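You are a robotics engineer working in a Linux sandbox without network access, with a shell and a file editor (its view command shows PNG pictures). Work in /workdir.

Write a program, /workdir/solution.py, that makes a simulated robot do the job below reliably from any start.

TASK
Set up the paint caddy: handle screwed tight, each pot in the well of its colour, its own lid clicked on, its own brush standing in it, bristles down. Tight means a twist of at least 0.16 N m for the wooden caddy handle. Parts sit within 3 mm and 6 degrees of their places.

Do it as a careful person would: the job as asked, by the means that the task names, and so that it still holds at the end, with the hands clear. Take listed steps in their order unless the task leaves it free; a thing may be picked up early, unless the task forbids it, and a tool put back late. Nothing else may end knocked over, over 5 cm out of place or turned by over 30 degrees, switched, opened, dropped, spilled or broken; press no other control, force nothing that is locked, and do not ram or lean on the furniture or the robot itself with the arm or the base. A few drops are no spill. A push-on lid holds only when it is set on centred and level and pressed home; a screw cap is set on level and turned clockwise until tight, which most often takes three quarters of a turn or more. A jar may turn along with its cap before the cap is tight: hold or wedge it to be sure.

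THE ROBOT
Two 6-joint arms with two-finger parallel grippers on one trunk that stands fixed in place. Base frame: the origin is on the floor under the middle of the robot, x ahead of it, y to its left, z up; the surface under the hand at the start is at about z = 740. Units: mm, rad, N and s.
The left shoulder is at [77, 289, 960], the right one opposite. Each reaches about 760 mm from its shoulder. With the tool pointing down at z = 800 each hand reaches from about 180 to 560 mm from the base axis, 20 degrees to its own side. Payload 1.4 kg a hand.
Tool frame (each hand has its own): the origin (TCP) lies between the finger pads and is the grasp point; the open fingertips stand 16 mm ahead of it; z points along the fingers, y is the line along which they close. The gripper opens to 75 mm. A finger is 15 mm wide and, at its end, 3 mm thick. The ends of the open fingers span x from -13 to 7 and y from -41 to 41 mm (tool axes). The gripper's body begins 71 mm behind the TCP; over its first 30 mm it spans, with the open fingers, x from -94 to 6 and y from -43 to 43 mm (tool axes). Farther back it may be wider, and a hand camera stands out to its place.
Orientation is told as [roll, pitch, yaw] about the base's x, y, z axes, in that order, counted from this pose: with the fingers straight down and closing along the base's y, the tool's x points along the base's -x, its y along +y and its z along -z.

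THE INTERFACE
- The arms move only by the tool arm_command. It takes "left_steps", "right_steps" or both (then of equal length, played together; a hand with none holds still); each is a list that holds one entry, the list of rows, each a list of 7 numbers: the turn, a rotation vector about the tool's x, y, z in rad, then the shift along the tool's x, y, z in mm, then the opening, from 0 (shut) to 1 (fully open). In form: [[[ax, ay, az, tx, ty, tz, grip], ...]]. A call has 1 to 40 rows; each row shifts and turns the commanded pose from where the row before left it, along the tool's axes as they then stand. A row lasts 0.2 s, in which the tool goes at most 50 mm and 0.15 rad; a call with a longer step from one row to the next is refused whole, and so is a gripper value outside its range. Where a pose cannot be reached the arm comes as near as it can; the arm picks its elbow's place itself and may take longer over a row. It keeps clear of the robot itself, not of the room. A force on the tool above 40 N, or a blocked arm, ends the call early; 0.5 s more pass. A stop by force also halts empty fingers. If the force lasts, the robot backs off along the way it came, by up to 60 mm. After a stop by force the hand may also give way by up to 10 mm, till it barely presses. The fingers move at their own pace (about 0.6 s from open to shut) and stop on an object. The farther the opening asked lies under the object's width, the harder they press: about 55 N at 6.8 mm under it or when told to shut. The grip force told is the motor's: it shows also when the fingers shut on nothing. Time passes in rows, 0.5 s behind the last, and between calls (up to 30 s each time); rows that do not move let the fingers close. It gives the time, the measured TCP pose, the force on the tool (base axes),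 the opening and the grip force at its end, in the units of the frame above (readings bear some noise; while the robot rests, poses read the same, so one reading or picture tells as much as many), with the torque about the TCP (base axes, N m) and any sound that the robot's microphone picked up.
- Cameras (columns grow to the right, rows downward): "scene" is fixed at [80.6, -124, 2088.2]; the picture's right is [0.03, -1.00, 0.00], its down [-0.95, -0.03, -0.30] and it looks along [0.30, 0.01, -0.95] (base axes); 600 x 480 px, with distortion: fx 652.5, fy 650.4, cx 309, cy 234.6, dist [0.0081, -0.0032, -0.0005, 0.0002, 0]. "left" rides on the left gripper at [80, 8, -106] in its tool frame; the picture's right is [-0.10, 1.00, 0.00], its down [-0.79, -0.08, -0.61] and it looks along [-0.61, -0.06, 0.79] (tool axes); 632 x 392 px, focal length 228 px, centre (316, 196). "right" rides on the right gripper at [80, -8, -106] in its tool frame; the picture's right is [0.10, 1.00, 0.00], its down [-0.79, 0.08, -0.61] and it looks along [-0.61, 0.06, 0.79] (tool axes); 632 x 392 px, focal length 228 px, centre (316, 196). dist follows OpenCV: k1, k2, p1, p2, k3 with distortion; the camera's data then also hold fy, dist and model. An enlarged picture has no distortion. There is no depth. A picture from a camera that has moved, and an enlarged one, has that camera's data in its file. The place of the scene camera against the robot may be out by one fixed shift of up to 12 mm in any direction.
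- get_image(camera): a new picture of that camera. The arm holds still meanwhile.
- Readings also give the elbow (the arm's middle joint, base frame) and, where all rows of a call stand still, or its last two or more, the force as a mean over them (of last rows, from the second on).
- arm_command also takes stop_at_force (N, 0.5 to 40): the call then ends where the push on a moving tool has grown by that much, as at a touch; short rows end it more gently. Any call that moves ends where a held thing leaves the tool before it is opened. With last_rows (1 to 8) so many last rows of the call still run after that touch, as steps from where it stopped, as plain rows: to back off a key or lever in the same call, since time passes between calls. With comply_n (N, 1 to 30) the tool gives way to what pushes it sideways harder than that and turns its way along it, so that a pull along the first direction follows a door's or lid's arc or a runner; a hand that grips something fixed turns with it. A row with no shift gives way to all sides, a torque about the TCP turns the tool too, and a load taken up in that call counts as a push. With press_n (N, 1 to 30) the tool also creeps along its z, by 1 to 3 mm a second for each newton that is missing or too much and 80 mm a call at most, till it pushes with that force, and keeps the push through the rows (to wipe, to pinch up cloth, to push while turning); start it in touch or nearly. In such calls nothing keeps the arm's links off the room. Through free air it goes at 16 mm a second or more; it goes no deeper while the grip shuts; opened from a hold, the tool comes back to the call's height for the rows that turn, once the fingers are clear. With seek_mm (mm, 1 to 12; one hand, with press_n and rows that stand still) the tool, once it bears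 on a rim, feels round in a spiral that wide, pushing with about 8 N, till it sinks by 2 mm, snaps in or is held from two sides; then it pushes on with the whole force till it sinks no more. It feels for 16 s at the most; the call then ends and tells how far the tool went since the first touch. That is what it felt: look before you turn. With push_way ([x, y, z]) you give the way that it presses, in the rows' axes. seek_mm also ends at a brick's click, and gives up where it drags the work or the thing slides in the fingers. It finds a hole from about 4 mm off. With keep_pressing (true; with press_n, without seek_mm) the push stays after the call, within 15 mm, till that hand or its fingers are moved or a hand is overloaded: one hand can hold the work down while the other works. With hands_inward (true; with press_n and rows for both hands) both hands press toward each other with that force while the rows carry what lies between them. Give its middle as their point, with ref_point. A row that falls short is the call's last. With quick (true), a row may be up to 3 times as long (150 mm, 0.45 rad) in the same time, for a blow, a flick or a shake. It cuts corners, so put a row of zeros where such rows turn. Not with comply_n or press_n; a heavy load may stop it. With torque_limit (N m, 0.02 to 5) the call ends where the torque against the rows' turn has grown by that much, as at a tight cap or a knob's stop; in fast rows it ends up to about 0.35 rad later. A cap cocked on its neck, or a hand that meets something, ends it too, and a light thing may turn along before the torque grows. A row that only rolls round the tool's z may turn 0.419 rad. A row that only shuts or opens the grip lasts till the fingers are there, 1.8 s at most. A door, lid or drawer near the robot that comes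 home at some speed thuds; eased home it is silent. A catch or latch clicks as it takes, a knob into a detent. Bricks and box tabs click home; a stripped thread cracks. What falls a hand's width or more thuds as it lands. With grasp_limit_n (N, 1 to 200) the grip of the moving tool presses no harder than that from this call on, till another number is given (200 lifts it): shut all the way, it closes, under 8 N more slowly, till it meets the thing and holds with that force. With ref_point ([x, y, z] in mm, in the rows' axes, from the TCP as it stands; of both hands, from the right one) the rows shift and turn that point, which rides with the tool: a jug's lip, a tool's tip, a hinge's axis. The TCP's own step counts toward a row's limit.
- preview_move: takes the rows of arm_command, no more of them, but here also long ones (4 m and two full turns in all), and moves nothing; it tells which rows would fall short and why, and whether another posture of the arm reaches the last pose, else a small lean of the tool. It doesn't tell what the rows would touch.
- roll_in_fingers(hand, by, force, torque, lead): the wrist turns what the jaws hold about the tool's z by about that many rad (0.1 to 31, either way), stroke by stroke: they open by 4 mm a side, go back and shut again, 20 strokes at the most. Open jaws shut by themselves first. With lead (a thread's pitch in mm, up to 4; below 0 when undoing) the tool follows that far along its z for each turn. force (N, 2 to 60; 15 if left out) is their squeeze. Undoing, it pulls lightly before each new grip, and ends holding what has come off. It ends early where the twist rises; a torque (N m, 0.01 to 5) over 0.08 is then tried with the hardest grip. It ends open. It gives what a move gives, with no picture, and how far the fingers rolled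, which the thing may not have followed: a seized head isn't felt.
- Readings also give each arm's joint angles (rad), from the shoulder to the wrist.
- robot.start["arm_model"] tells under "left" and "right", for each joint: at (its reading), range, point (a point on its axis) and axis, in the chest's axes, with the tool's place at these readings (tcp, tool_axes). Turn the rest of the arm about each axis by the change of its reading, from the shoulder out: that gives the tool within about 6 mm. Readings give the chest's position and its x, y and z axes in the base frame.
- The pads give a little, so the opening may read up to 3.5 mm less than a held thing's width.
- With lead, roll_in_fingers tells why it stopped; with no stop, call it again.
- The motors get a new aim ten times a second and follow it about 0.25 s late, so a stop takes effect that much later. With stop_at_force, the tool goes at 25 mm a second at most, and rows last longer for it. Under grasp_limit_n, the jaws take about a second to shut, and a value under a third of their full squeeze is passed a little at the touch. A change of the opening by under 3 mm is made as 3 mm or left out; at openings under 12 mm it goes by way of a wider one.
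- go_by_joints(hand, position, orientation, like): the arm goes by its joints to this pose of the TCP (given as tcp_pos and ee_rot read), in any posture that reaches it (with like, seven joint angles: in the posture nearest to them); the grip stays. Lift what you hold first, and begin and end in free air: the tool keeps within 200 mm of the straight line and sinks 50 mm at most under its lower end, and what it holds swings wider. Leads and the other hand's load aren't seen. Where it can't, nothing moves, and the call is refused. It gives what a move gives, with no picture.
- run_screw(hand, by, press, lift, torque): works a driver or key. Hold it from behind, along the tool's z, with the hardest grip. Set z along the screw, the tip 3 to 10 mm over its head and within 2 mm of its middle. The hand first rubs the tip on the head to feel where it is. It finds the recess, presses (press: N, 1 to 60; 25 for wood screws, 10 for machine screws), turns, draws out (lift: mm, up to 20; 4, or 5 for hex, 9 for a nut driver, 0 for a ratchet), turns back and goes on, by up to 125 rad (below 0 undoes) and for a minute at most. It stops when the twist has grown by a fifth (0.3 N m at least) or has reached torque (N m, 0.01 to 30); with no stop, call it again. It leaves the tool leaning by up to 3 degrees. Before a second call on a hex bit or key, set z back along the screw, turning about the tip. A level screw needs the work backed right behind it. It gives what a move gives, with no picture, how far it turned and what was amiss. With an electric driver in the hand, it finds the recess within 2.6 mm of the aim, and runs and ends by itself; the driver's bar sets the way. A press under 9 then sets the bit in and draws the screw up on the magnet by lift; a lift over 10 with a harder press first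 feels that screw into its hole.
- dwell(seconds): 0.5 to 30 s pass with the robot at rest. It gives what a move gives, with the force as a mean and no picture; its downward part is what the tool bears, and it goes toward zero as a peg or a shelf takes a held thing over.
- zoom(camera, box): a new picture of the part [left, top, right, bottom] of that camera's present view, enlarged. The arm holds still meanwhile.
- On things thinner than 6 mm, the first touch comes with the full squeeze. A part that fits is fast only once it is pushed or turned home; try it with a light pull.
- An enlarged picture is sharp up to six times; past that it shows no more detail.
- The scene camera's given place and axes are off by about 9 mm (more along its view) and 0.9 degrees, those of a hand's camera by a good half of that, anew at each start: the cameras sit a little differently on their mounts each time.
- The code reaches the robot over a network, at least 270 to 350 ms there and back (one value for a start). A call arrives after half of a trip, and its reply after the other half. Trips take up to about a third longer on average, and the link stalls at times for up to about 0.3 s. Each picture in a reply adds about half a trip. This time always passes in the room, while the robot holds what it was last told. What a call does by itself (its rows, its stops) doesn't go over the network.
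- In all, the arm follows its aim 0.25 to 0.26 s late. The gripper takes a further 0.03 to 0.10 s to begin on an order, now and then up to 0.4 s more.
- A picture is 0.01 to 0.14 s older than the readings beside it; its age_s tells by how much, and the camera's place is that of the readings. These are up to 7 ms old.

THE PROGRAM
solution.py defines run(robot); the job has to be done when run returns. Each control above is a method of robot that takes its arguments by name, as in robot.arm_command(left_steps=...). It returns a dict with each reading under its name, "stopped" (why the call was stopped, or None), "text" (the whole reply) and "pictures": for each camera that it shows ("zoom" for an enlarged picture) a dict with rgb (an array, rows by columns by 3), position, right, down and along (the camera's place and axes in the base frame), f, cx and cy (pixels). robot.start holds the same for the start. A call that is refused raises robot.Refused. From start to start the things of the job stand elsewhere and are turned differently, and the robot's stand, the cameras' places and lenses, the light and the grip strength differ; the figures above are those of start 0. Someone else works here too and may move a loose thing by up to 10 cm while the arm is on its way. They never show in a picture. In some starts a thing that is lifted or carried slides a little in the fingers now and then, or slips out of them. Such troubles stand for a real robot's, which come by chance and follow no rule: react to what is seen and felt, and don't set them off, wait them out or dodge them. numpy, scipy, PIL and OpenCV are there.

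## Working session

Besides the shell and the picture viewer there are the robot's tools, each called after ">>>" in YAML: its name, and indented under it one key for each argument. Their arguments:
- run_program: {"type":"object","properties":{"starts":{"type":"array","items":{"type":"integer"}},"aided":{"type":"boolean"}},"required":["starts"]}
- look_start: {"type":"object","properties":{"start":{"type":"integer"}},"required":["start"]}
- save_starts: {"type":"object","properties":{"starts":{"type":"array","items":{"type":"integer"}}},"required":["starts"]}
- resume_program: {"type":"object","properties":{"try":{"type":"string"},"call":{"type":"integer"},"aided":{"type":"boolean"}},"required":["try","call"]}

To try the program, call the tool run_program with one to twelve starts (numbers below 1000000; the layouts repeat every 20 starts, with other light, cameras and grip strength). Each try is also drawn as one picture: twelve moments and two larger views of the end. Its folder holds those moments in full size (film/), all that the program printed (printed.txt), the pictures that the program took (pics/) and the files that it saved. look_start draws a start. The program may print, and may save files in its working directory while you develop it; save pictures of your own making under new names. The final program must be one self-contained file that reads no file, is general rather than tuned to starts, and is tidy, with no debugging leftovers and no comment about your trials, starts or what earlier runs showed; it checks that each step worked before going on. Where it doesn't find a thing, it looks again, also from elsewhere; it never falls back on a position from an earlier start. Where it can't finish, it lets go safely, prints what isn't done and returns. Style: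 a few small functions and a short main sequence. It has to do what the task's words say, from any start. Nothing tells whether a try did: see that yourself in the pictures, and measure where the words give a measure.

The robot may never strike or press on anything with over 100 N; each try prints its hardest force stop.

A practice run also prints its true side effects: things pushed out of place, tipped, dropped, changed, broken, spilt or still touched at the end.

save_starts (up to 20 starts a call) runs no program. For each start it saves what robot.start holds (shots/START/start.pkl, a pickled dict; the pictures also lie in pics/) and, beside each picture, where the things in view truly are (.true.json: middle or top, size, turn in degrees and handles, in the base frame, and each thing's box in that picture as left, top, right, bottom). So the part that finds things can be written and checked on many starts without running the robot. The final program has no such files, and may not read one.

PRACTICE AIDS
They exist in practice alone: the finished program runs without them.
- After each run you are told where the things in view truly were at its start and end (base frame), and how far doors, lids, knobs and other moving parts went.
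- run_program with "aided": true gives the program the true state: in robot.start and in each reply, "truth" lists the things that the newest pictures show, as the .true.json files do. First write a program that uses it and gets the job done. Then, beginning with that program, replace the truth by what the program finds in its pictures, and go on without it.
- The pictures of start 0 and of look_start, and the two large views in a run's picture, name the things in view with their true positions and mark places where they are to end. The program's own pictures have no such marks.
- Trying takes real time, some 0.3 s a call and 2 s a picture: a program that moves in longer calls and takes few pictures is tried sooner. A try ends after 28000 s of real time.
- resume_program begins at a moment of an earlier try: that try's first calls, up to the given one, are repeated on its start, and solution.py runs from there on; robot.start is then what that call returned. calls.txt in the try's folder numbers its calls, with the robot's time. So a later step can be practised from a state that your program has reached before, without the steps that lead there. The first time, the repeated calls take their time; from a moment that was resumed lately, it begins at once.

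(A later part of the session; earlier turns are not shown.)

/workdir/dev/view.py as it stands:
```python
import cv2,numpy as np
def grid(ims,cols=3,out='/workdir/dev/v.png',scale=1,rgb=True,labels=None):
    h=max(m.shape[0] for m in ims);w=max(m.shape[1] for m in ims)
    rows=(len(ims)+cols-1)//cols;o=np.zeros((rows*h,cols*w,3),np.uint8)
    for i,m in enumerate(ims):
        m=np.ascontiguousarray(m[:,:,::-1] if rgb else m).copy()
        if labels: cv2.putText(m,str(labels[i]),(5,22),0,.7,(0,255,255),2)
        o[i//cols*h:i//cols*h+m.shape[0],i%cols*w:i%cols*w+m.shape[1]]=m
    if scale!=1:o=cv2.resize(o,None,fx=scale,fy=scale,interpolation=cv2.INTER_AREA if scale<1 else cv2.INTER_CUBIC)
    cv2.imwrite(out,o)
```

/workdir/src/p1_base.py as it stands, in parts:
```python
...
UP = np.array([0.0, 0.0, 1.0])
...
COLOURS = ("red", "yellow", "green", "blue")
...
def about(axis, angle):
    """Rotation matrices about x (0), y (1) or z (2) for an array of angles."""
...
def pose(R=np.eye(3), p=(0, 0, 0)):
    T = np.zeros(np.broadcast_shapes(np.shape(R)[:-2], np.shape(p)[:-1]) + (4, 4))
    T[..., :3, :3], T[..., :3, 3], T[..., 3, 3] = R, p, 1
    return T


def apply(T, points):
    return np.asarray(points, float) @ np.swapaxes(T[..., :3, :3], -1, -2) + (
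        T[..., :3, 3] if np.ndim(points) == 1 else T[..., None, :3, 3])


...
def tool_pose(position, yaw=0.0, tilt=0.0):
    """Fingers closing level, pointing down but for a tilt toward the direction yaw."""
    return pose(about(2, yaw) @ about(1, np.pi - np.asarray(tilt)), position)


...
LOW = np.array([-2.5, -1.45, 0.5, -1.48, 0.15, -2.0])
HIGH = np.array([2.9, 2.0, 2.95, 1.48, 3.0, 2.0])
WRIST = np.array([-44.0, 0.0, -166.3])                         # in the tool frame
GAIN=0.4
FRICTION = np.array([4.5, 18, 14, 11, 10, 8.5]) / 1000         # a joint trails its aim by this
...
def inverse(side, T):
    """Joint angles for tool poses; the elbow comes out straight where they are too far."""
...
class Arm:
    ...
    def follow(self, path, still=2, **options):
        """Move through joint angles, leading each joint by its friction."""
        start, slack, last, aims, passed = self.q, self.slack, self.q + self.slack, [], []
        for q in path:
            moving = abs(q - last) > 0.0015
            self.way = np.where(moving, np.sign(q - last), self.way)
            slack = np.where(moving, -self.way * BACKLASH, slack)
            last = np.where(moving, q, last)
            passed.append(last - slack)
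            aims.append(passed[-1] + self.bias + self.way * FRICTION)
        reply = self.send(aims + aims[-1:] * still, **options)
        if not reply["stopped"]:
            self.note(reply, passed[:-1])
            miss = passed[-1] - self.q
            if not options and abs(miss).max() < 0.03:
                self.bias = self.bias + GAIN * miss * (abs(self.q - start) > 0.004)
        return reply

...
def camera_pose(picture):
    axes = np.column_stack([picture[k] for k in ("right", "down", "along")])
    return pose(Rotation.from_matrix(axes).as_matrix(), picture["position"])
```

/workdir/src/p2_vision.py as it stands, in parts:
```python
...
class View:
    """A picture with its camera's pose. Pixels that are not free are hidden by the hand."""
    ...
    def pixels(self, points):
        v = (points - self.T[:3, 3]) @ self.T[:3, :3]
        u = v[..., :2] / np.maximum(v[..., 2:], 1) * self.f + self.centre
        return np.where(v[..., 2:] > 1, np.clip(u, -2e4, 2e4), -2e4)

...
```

```bash
cd /workdir; cat > dev/fr2.py <<'E'
import pickle,numpy as np,sys
np.set_printoptions(precision=1,suppress=True,linewidth=200)
log=pickle.load(open(sys.argv[1]+'/log.pkl','rb'))
for m in range(6):
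    L=[l for l in log if l[2]==m]
    r=lambda k,s=1:np.sqrt(np.mean([(l[k]*s)**2 for l in L],0))
    print(m,'up',r(3),'down',r(4),'max',np.abs([l[4] for l in L]).max(0),'q',r(6,1000),'q*way',np.mean([l[6]*l[7]*1000 for l in L],0))
for l in log[:14]+log[60:74]: print(l[:3],l[4],l[6]*1000,l[9]*1000,l[8]*1000)
E
python3 dev/fr2.py runs/009_start3
```

```text
0 up [1.  0.6 2. ] down [0.6 0.5 1.8] max [1.4 1.  3.8] q [0.9 4.8 5.8 4.8 1.1 1.7] q*way [ 0.2 -1.7 -2.5 -1.2  0.4  1. ]
1 up [1.3 0.5 2.2] down [0.7 0.7 1.8] max [1.4 1.9 5.2] q [1.1 3.2 7.1 6.6 2.3 2.1] q*way [ 0.5 -0.9 -1.7 -1.7  1.5  1.4]
2 up [0.8 0.4 2.1] down [0.6 0.5 1.7] max [1.4 1.2 3.3] q [0.8 3.2 4.  5.1 2.4 1.7] q*way [ 0.4 -1.3 -3.3 -4.   1.5  1. ]
3 up [0.9 0.5 2.2] down [0.8 0.6 1.4] max [1.6 1.  2.9] q [0.8 2.9 5.1 5.9 1.8 2.3] q*way [ 0.4 -0.7 -2.7 -3.9  1.3  1.5]
4 up [0.8 0.8 2.3] down [0.7 0.6 1.3] max [1.2 1.2 3. ] q [0.9 2.6 3.4 4.3 2.4 2.8] q*way [ 0.4 -1.1 -0.5 -1.5  1.5  2.1]
5 up [0.8 0.7 2.1] down [0.5 0.5 1.3] max [1.2 1.3 3. ] q [0.7 3.  4.4 5.8 2.2 2.8] q*way [ 0.4 -0.3 -2.3 -3.1  1.4  1.8]
('left', 0, 0) [ 0.  -0.4  1.5] [ 0.9 -2.6 -2.8  4.3 -0.2  0.2] [  0.   25.8  71.2 -97.    0.    0. ] [-0.3 -0.5 -1.8 -5.3 -3.1 -1.9]
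('left', 0, 1) [-0.3 -0.8  0.4] [ 0.9 -4.2  5.6 -5.4 -2.   0.2] [  0.   25.8  71.2 -97.    0.    0. ] [-0.3 -0.  -1.2 -1.5 -3.1 -1.9]
('left', 0, 2) [-0.7 -0.6  0.8] [ 0.9 -1.6 -2.7  7.5  0.   0. ] [  0.   25.8  71.2 -97.    0.    0. ] [-0.3 -0.9  0.8 -4.  -3.1  0.5]
('left', 0, 3) [-0.4 -0.9  1.2] [ 1.4 -0.9 -5.6  9.9  0.   4.4] [  0.   13.5  33.1 -46.5   0.    0. ] [-0.3 -2.3  3.8 -7.2 -3.1  0.5]
('left', 0, 4) [-0.7 -1.1  0.2] [ 2.1 -2.   0.5  3.8  0.  -1. ] [  0.   13.5  33.1 -46.5   0.    0. ] [-0.3 -2.2  2.7 -6.4 -3.1  0.9]
('left', 0, 5) [ 0.1 -0.1  0.4] [ 0.  -3.2  4.4 -6.1 -0.4  0.6] [  0.   13.5  33.1 -46.5   0.    0. ] [ 1.7 -1.5  1.9 -4.4 -3.1  0.7]
('left', 1, 0) [ 0.1 -0.2  1.4] [ 0.4 -1.3 -3.7  3.3  0.   0. ] [  0.   10.1  85.9 -95.9   0.    0. ] [ 2.6  0.9  0.3 -2.8  3.4  4.7]
('left', 1, 1) [ 0.6 -0.3  1.5] [ 0.4  0.8 -7.2  5.2  0.4  0. ] [  0.   10.1  85.9 -95.9   0.    0. ] [ 2.6 -0.3  0.7 -2.7  3.4  4.7]
('left', 1, 2) [ 0.4 -0.2  1. ] [ 0.4 -1.1 -2.5  1.1  1.   0. ] [  0.   10.1  85.9 -95.9   0.    0. ] [ 2.6  0.7 -0.9 -0.7  3.4  4.7]
('left', 1, 3) [-0.2 -1.   1.5] [ 1.  -1.7 -3.5  3.3 -3.7 -1. ] [  0.    6.   39.8 -45.7   0.    0. ] [ 2.6  0.7  0.7 -1.7  4.9  4.7]
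('left', 1, 4) [-1.1  0.1 -1.2] [ 1.  -1.1  6.2 -3.4  0.  -3.3] [  0.    6.   39.8 -45.7   0.    0. ] [ 2.6  0.7 -2.4  1.8  4.9  4.7]
('left', 1, 5) [ 0.1 -0.2  0.8] [ 0.   0.1 -3.5  4.   0.   6.2] [  0.    6.   39.8 -45.7   0.    0. ] [ 2.2  0.4 -0.1 -1.1  4.3  2.3]
('left', 2, 0) [-0.6 -0.6 -0.4] [1.9 0.7 0.2 2.1 1.2 0. ] [  0.   14.6  82.2 -96.8   0.    0. ] [ 2.9 -0.9  2.3 -5.5  3.9  0.9]
('left', 2, 1) [-0.3 -0.2  0.8] [ 0.4  1.4 -5.6  7.8 -0.3  0. ] [  0.   14.6  82.2 -96.8   0.    0. ] [ 2.7 -4.   4.7 -5.2  3.9  0.9]
('right', 0, 0) [ 0.2 -0.1 -1. ] [-0.6  3.2 -0.  -1.2 -0.9  0.6] [  0.   10.2  85.7 -95.8   0.    0. ] [ 0.6 -2.4  3.8 -4.5 -0.4  0.1]
('right', 0, 1) [ 0.2 -0.4  0.1] [-0.6 -5.5  6.4 -7.8  1.4  0.6] [  0.   10.2  85.7 -95.8   0.    0. ] [ 0.6 -3.6  0.2 -1.6 -1.   0.1]
('right', 0, 2) [ 0.9 -0.5  2. ] [ 0.6 -2.1 -5.7  3.1  4.1  1.2] [  0.   10.2  85.7 -95.8   0.    0. ] [ 0.6 -2.7  1.  -3.8 -1.   0.1]
('right', 0, 3) [ 0.4 -0.   0.8] [ 1.  -2.8 -0.  -1.4  2.2  1.2] [  0.    6.   39.7 -45.7   0.    0. ] [ 0.6 -2.7  0.1 -3.6 -0.4  0.1]
('right', 0, 4) [1.1 0.4 1.4] [ 2.1 -3.8 -1.2 -2.8  1.8  1.2] [  0.    6.   39.7 -45.7   0.    0. ] [ 0.6 -2.8 -2.1 -0.3 -0.2  0.1]
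('right', 0, 5) [1.1 0.4 1.1] [ 0.  -1.3 -2.9 -1.2 -3.5 -1.9] [  0.    6.   39.7 -45.7   0.    0. ] [ 0.  -2.8 -0.4 -1.   1.2  0.8]
('right', 1, 0) [-0.6  0.6  2.5] [ 1.7 -4.  -3.5  5.2  0.   1.6] [  0.   12.6  81.6 -94.2   0.    0. ] [-0.2  2.4 -3.  -0.9  3.3  1. ]
('right', 1, 1) [ 0.8 -0.1  2.9] [ 0.3 -1.5 -8.2  7.   4.2 -2.9] [  0.   12.6  81.6 -94.2   0.    0. ] [-0.3  1.4 -3.3  0.2  3.3  1. ]
('right', 1, 2) [0.1 0.2 2.8] [-0.1 -4.3 -3.9  4.5  0.2  4.4] [  0.   12.6  81.6 -94.2   0.    0. ] [-0.3 -0.6 -5.4  1.3  3.2  0.6]
('right', 1, 3) [0.3 0.3 2.9] [-0.1 -2.  -8.4  8.2 -0.5  0. ] [  0.    7.2  37.6 -44.8   0.    0. ] [-0.3  1.  -3.6 -0.9  3.2  0.6]
('right', 1, 4) [-0.4 -1.  -0.5] [-0.9 -2.3  4.9 -1.5  0.  -1.4] [  0.    7.2  37.6 -44.8   0.    0. ] [-0.3  1.  -4.3 -1.1  3.7  0.6]
('right', 1, 5) [ 0.7 -0.8  1.1] [-1.1 -1.8 -0.9  0.9  3.1  0. ] [  0.    7.2  37.6 -44.8   0.    0. ] [-0.3  1.  -6.9  1.8  3.7  0.9]
('right', 2, 0) [ 1.1 -0.1 -2.5] [  0.   15.1 -17.3   9.5   0.3   2.8] [   0.   -13.4  122.5 -109.2    0.     0. ] [ 2.5  1.4 -5.4  2.6  4.3  1.3]
('right', 2, 1) [-1.2  0.7 -5.2] [ 0.   3.4 13.3 -7.8 -2.5  1.8] [   0.   -13.4  122.5 -109.2    0.     0. ] [ 2.5 -1.1 -8.3  7.2  3.4  1.5]
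```

```bash
cd /workdir; sed -i 's/^GAIN=0.4$//; s/GAIN \* miss/0.15 * miss/' src/p1_base.py; cat > dev/lay.py <<'E'
import json,glob,numpy as np
def truth(s):
    tr={}
    for f in glob.glob(f'/workdir/shots/{s}/pics/*.true.json'):
        d=json.load(open(f))
        for t in d['things']: tr[t['name']]=t
    return tr
E
cat > dev/t.py <<'E'
import sys;sys.path.insert(0,'dev')
from lay import *
exec(open('src/p1_base.py').read())
def mint(side,p,zs=(0,40)):
    for t in range(0,75,5):
        Y=np.radians(np.arange(-180,180,10))
        ok=np.ones(len(Y),bool)
        for dz in zs:
            q=inverse(side,tool_pose(np.array(p)+UP*dz,Y,np.radians(t)+0*Y))
            ok&=(np.minimum(q-LOW,HIGH-q).min(-1)>.03)
        if ok.sum()>=2: return t
    return 99
def both(p,zs=(0,40)): return '%2d/%2d'%(mint('left',p,zs),mint('right',p,zs))
for s in range(20):
    tr=truth(s);c=tr['paint caddy'];y=np.radians(c['yaw']);C=pose(about(2,y),c['centre'])
    W=[apply(C,[x,6,0])[:2] for x in(-137,-62,0,62,137)]
    h=tr.get('wooden caddy handle')
    print(s,'caddy',c['centre'][:2],c['yaw'],'wells',*[both([*w,800]) for w in W],'| handle',h and (h['centre'][:2],h['yaw'],both([*h['centre'][:2],757])))
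    g=lambda n,z,zs=(0,40):both([*tr[n]['centre'][:2],z],zs) if n in tr else '  ?  '
    print('    pots',*[g(k+' paint pot',790) for k in COLOURS],' lids',*[g(k+' funnel lid',755) for k in COLOURS],' br',*[g(k+' chubby brush',875,(0,60)) for k in COLOURS],' in',*[both([*W[i],875],(0,85)) for i in (0,1,3,4)])
E
python3 dev/t.py
```

```text
0 caddy [535.0, -65.0] -91.0 wells 15/35 25/25 35/20 45/ 0 55/ 0 | handle ([394.0, 52.0], -2.0, ' 0/ 0')
    pots  0/40 25/65  0/65  0/45  lids 99/35  0/20  0/ 0 40/45  br 99/ 0 99/ 0 99/ 0 65/ 0  in 30/45 35/35 50/20 65/15
1 caddy [441.0, 6.0] -89.0 wells  0/30  0/15  0/ 0  0/ 0 30/ 0 | handle ([570.0, -130.0], 40.0, '50/15')
    pots 15/40 30/99 35/30  0/99  lids  0/ 0  0/ 0 99/ 0  0/ 0  br 70/ 0 99/ 0 99/ 0 55/ 0  in  0/40 10/25 25/10 40/ 0
2 caddy [472.0, 36.0] -92.0 wells  0/40  0/25  0/20 15/ 0 25/ 0 | handle ([273.0, 174.0], -115.0, ' 0/ 0')
    pots  0/70  0/99 30/99 30/55  lids  0/ 0  0/99  0/20 40/30  br 55/ 0 65/ 0 99/ 0 45/ 0  in  0/50 15/35 25/20 35/10
3 caddy [493.0, 29.0] -87.0 wells  0/40  0/30  0/20 20/ 0 35/ 0 | handle ([638.0, -109.0], -54.0, '60/35')
    pots  0/99 20/99  0/ 0  0/99  lids  0/ 0  0/55 35/ 0  0/ 0  br 99/ 0 99/15 99/20 60/ 0  in 10/50 15/40 30/25 45/15
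4 caddy [480.0, 0.0] -90.0 wells  0/35  0/25  0/ 0 25/ 0 35/ 0 | handle ([592.0, 13.0], -20.0, '30/35')
    pots  0/99  0/ 0  0/99  0/35  lids  0/45 25/65 40/ 0  0/ 0  br 99/ 0 99/ 0 99/ 0 60/ 0  in 10/45 15/35 35/15 45/10
5 caddy [471.0, 58.0] 91.0 wells 20/ 0  0/ 0  0/20  0/30  0/40 | handle ([342.0, -117.0], -107.0, ' 0/ 0')
    pots  0/40 30/99  0/99  0/20  lids 70/30  0/55 50/ 0 25/70  br 99/15 99/15 99/20 70/15  in 30/15 20/20  0/40  0/50
6 caddy [667.0, -200.0] 93.0 wells 99/35 99/35 99/35 99/35 55/40 | handle ([329.0, -241.0], 123.0, '30/ 0')
    pots  0/65  0/99 20/99 20/25  lids 40/99 25/ 0 50/ 0  0/ 0  br 99/ 0 99/ 0 99/ 0 65/ 0  in 99/45 99/45 99/45 65/50
7 caddy [459.0, -57.0] -91.0 wells  0/25  0/ 0 20/ 0 30/ 0 40/ 0 | handle ([652.0, -311.0], 153.0, '99/30')
    pots  0/40  0/99 25/35 50/35  lids 70/ 0  0/ 0 99/ 0  0/ 0  br 99/ 0 99/ 0 99/ 0 99/ 0  in 15/30 20/20 40/ 0 50/ 0
8 caddy [560.0, -290.0] -91.0 wells 55/ 0 70/ 0 99/ 0 99/ 0 99/ 0 | handle ([275.0, -122.0], -98.0, ' 0/ 0')
    pots  0/40  0/55 30/99  0/99  lids  0/ 0  0/25  0/ 0  0/ 0  br 65/ 0 99/ 0 99/ 0 55/ 0  in 60/25 99/25 99/20 99/25
9 caddy [485.0, 33.0] -77.0 wells  0/35  0/25  0/20 20/ 0 35/ 0 | handle ([488.0, -211.0], -165.0, '50/ 0')
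    pots  0/99  0/50 45/50 20/99  lids 20/ 0  0/99 50/ 0  0/40  br 99/40 99/40 99/40 99/40  in  0/45 15/35 30/25 45/20
10 caddy [463.0, 111.0] -85.0 wells  0/50  0/40  0/30  0/20 15/ 0 | handle ([609.0, -238.0], -35.0, '99/20')
    pots  0/99 40/99  0/30 25/45  lids 40/30  0/50  0/ 0  0/99  br 55/ 0 65/ 0 99/ 0 50/ 0  in  0/60  0/45 15/30 25/20
11 caddy [450.0, 32.0] -103.0 wells  0/40  0/25  0/ 0  0/ 0 20/ 0 | handle ([597.0, -190.0], -75.0, '70/20')
    pots  0/70  0/45 25/45  0/99  lids 45/30  0/ 0 20/ 0  0/ 0  br 99/ 0 99/ 0 99/ 0 60/ 0  in 10/50 10/35 20/15 30/ 0
12 caddy [530.0, 0.0] -90.0 wells  0/45  0/30 25/25 30/ 0 45/ 0 | handle ([419.0, 66.0], -93.0, ' 0/ 0')
    pots  0/99  0/40 30/99 40/45  lids  0/ 0  0/65 25/ 0  0/ 0  br 99/ 0 99/ 0 99/ 0 99/15  in 20/50 25/40 40/25 50/20
13 caddy [527.0, 79.0] 122.0 wells 40/30 25/30  0/30  0/35  0/40 | handle ([440.0, -153.0], -111.0, '30/ 0')
    pots  0/35  0/99 30/99  0/15  lids 35/ 0  0/99  0/ 0  0/ 0  br 70/15 99/20 99/20 55/15  in 50/40 35/40 15/45  0/50
14 caddy [430.0, 250.0] -90.0 wells  0/99  0/65  0/50  0/35  0/25 | handle ([363.0, -219.0], 74.0, '30/ 0')
    pots  0/99  0/99 45/99  0/ 0  lids  0/99  0/55  0/ 0  0/30  br 30/20 40/20 50/25 20/20  in  0/99  0/70  0/45  0/35
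15 caddy [430.0, 150.0] -90.0 wells  0/55  0/40  0/30  0/20  0/ 0 | handle ([316.0, 93.0], -129.0, ' 0/ 0')
    pots  0/99  0/25  0/99  0/45  lids  0/ 0  0/99 15/25  0/25  br 50/15 55/ 0 55/ 0 50/25  in  0/65  0/50  0/30 15/20
16 caddy [495.0, 94.0] -94.0 wells  0/55  0/40  0/30  0/20 20/ 0 | handle ([643.0, -219.0], -54.0, '99/30')
    pots  0/ 0  0/99  0/99  0/99  lids 20/99  0/ 0 25/ 0 35/45  br 55/ 0 65/ 0 99/ 0 45/ 0  in 10/65 15/50 25/30 30/20
17 caddy [482.0, 53.0] -97.0 wells  0/45  0/35  0/20  0/ 0 25/ 0 | handle ([319.0, -280.0], -83.0, '40/ 0')
    pots  0/25  0/99 35/55  0/99  lids  0/ 0  0/55 40/ 0  0/ 0  br 65/10 99/ 0 99/ 0 55/15  in 10/55 15/40 25/25 35/15
18 caddy [471.0, 99.0] 91.0 wells  0/ 0  0/ 0  0/25  0/35  0/50 | handle ([355.0, 82.0], -118.0, ' 0/ 0')
    pots  0/99  0/ 0  0/99  0/99  lids  0/40  0/40  0/ 0  0/99  br 55/ 0 65/10 99/15 45/ 0  in 25/15 15/25  0/45  0/55
19 caddy [478.0, 46.0] -104.0 wells  0/45  0/30  0/20  0/ 0 20/ 0 | handle ([307.0, -193.0], -6.0, '20/ 0')
    pots  0/60 20/99  0/99  0/ 0  lids  0/ 0  0/ 0 40/ 0  0/30  br 65/ 0 99/ 0 99/ 0 55/ 0  in 15/55 15/40 25/20 30/10
```

```bash
cd /workdir; cat > dev/t.py <<'E'
import sys;sys.path.insert(0,'dev')
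from lay import *
exec(open('src/p1_base.py').read())
for s in range(20):
    tr=truth(s);c=tr['paint caddy']
    oth=[k for k in tr if not any(w in k for w in('pot','lid','brush','caddy'))]
    out=[s,c['centre'][:2],c['yaw']]
    for k in oth:
        t=tr[k];out+=[k,t['centre'],t['size'],t['yaw']]
        if 'leaf' in k:
            L=pose(about(2,np.radians(t['yaw'])),t['centre'])
            d=[]
            for n,u in tr.items():
                if n==k:continue
                p=apply(inv(L),u['centre']);e=np.abs(p[:2])-np.array(t['size'][:2])/2
                d.append((int(norm(np.maximum(e,0))),n.split()[-1],u['centre'][:2]))
            out+=sorted(d)[:2]
    print(*out)
E
python3 dev/t.py
```

```text
0 [535.0, -65.0] -91.0
1 [441.0, 6.0] -89.0
2 [472.0, 36.0] -92.0
3 [493.0, 29.0] -87.0
4 [480.0, 0.0] -90.0
5 [471.0, 58.0] 91.0
6 [667.0, -200.0] 93.0
7 [459.0, -57.0] -91.0
8 [560.0, -290.0] -91.0
9 [485.0, 33.0] -77.0
10 [463.0, 111.0] -85.0
11 [450.0, 32.0] -103.0
12 [530.0, 0.0] -90.0
13 [527.0, 79.0] 122.0
14 [430.0, 250.0] -90.0 leaflet [752.0, 341.0, 873.0] [420.0, 193.0, 265.0] -88.0 (70, 'lid', [587.0, 276.0]) (79, 'pot', [574.0, 389.0])
15 [430.0, 150.0] -90.0 leaflet [694.0, 172.0, 873.0] [420.0, 193.0, 265.0] -93.0 (58, 'lid', [532.0, 34.0]) (69, 'pot', [528.0, 169.0])
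16 [495.0, 94.0] -94.0
17 [482.0, 53.0] -97.0
18 [471.0, 99.0] 91.0 leaflet [759.0, 119.0, 873.0] [420.0, 193.0, 265.0] -90.0 (89, 'lid', [573.0, 226.0]) (125, 'pot', [554.0, 393.0])
19 [478.0, 46.0] -104.0
```

```bash
cd /workdir; python3 - <<'E'
import sys;sys.path.insert(0,'dev')
from view import *
import glob
ims=[cv2.imread(glob.glob(f'shots/{s}/pics/*scene.png')[0]) for s in range(20)]
grid([cv2.resize(m,(400,320),interpolation=cv2.INTER_AREA) for m in ims],5,rgb=False,labels=list(range(20)))
E
```

```text
(no output)
```

View /workdir/dev/v.png

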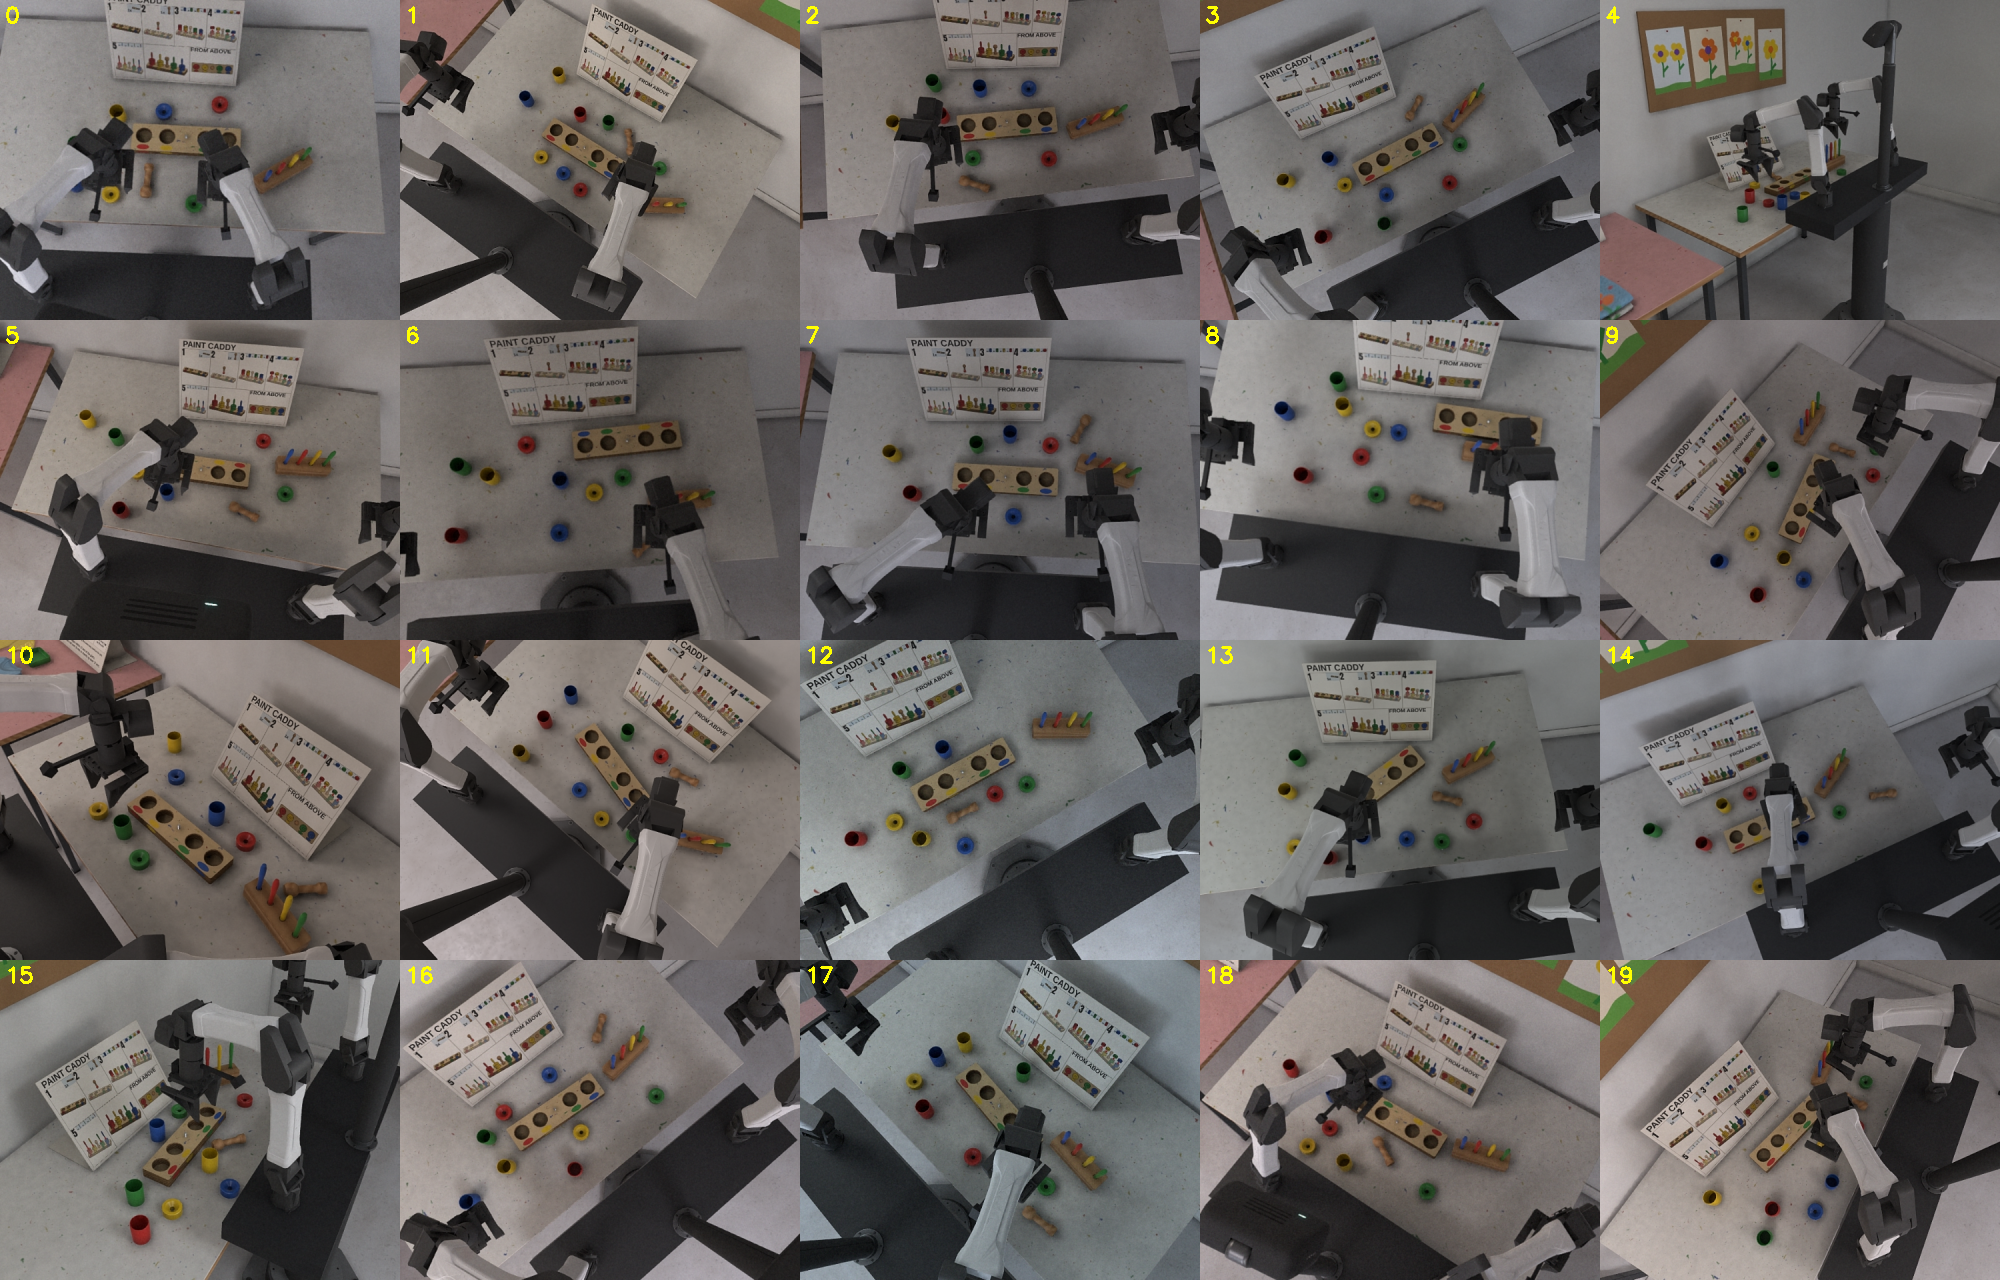

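```bash
cd /workdir; cat > dev/t.py <<'E'
import sys,pickle;sys.path.insert(0,'dev')
from view import *
exec(open('src/p1_base.py').read());exec(open('src/p2_vision.py').read())
ims=[]
for s in (4,15,8,12,5,18):
    st=pickle.load(open(f'shots/{s}/start.pkl','rb'));p=st['pictures']['scene'];v=View(p,camera_pose(p))
    im=cv2.resize(np.clip((p['rgb']/255.)**.6*300,0,255).astype(np.uint8),None,fx=1.2,fy=1.2)
    for z in (890,850):
        P=np.array([[110,-400,z],[110,400,z],[-110,400,z],[-110,-400,z]])
        cv2.polylines(im,[np.int32(v.pixels(P)*1.2)],True,(255,0,0) if z==890 else (0,255,0))
    cv2.polylines(im,[np.int32(v.pixels(np.array([[0,0,890],[0,0,1500.]]))*1.2)],True,(0,0,255))
    ims.append(im)
grid(ims,3,scale=.9)
E
python3 dev/t.py
```

```text
(no output)
```

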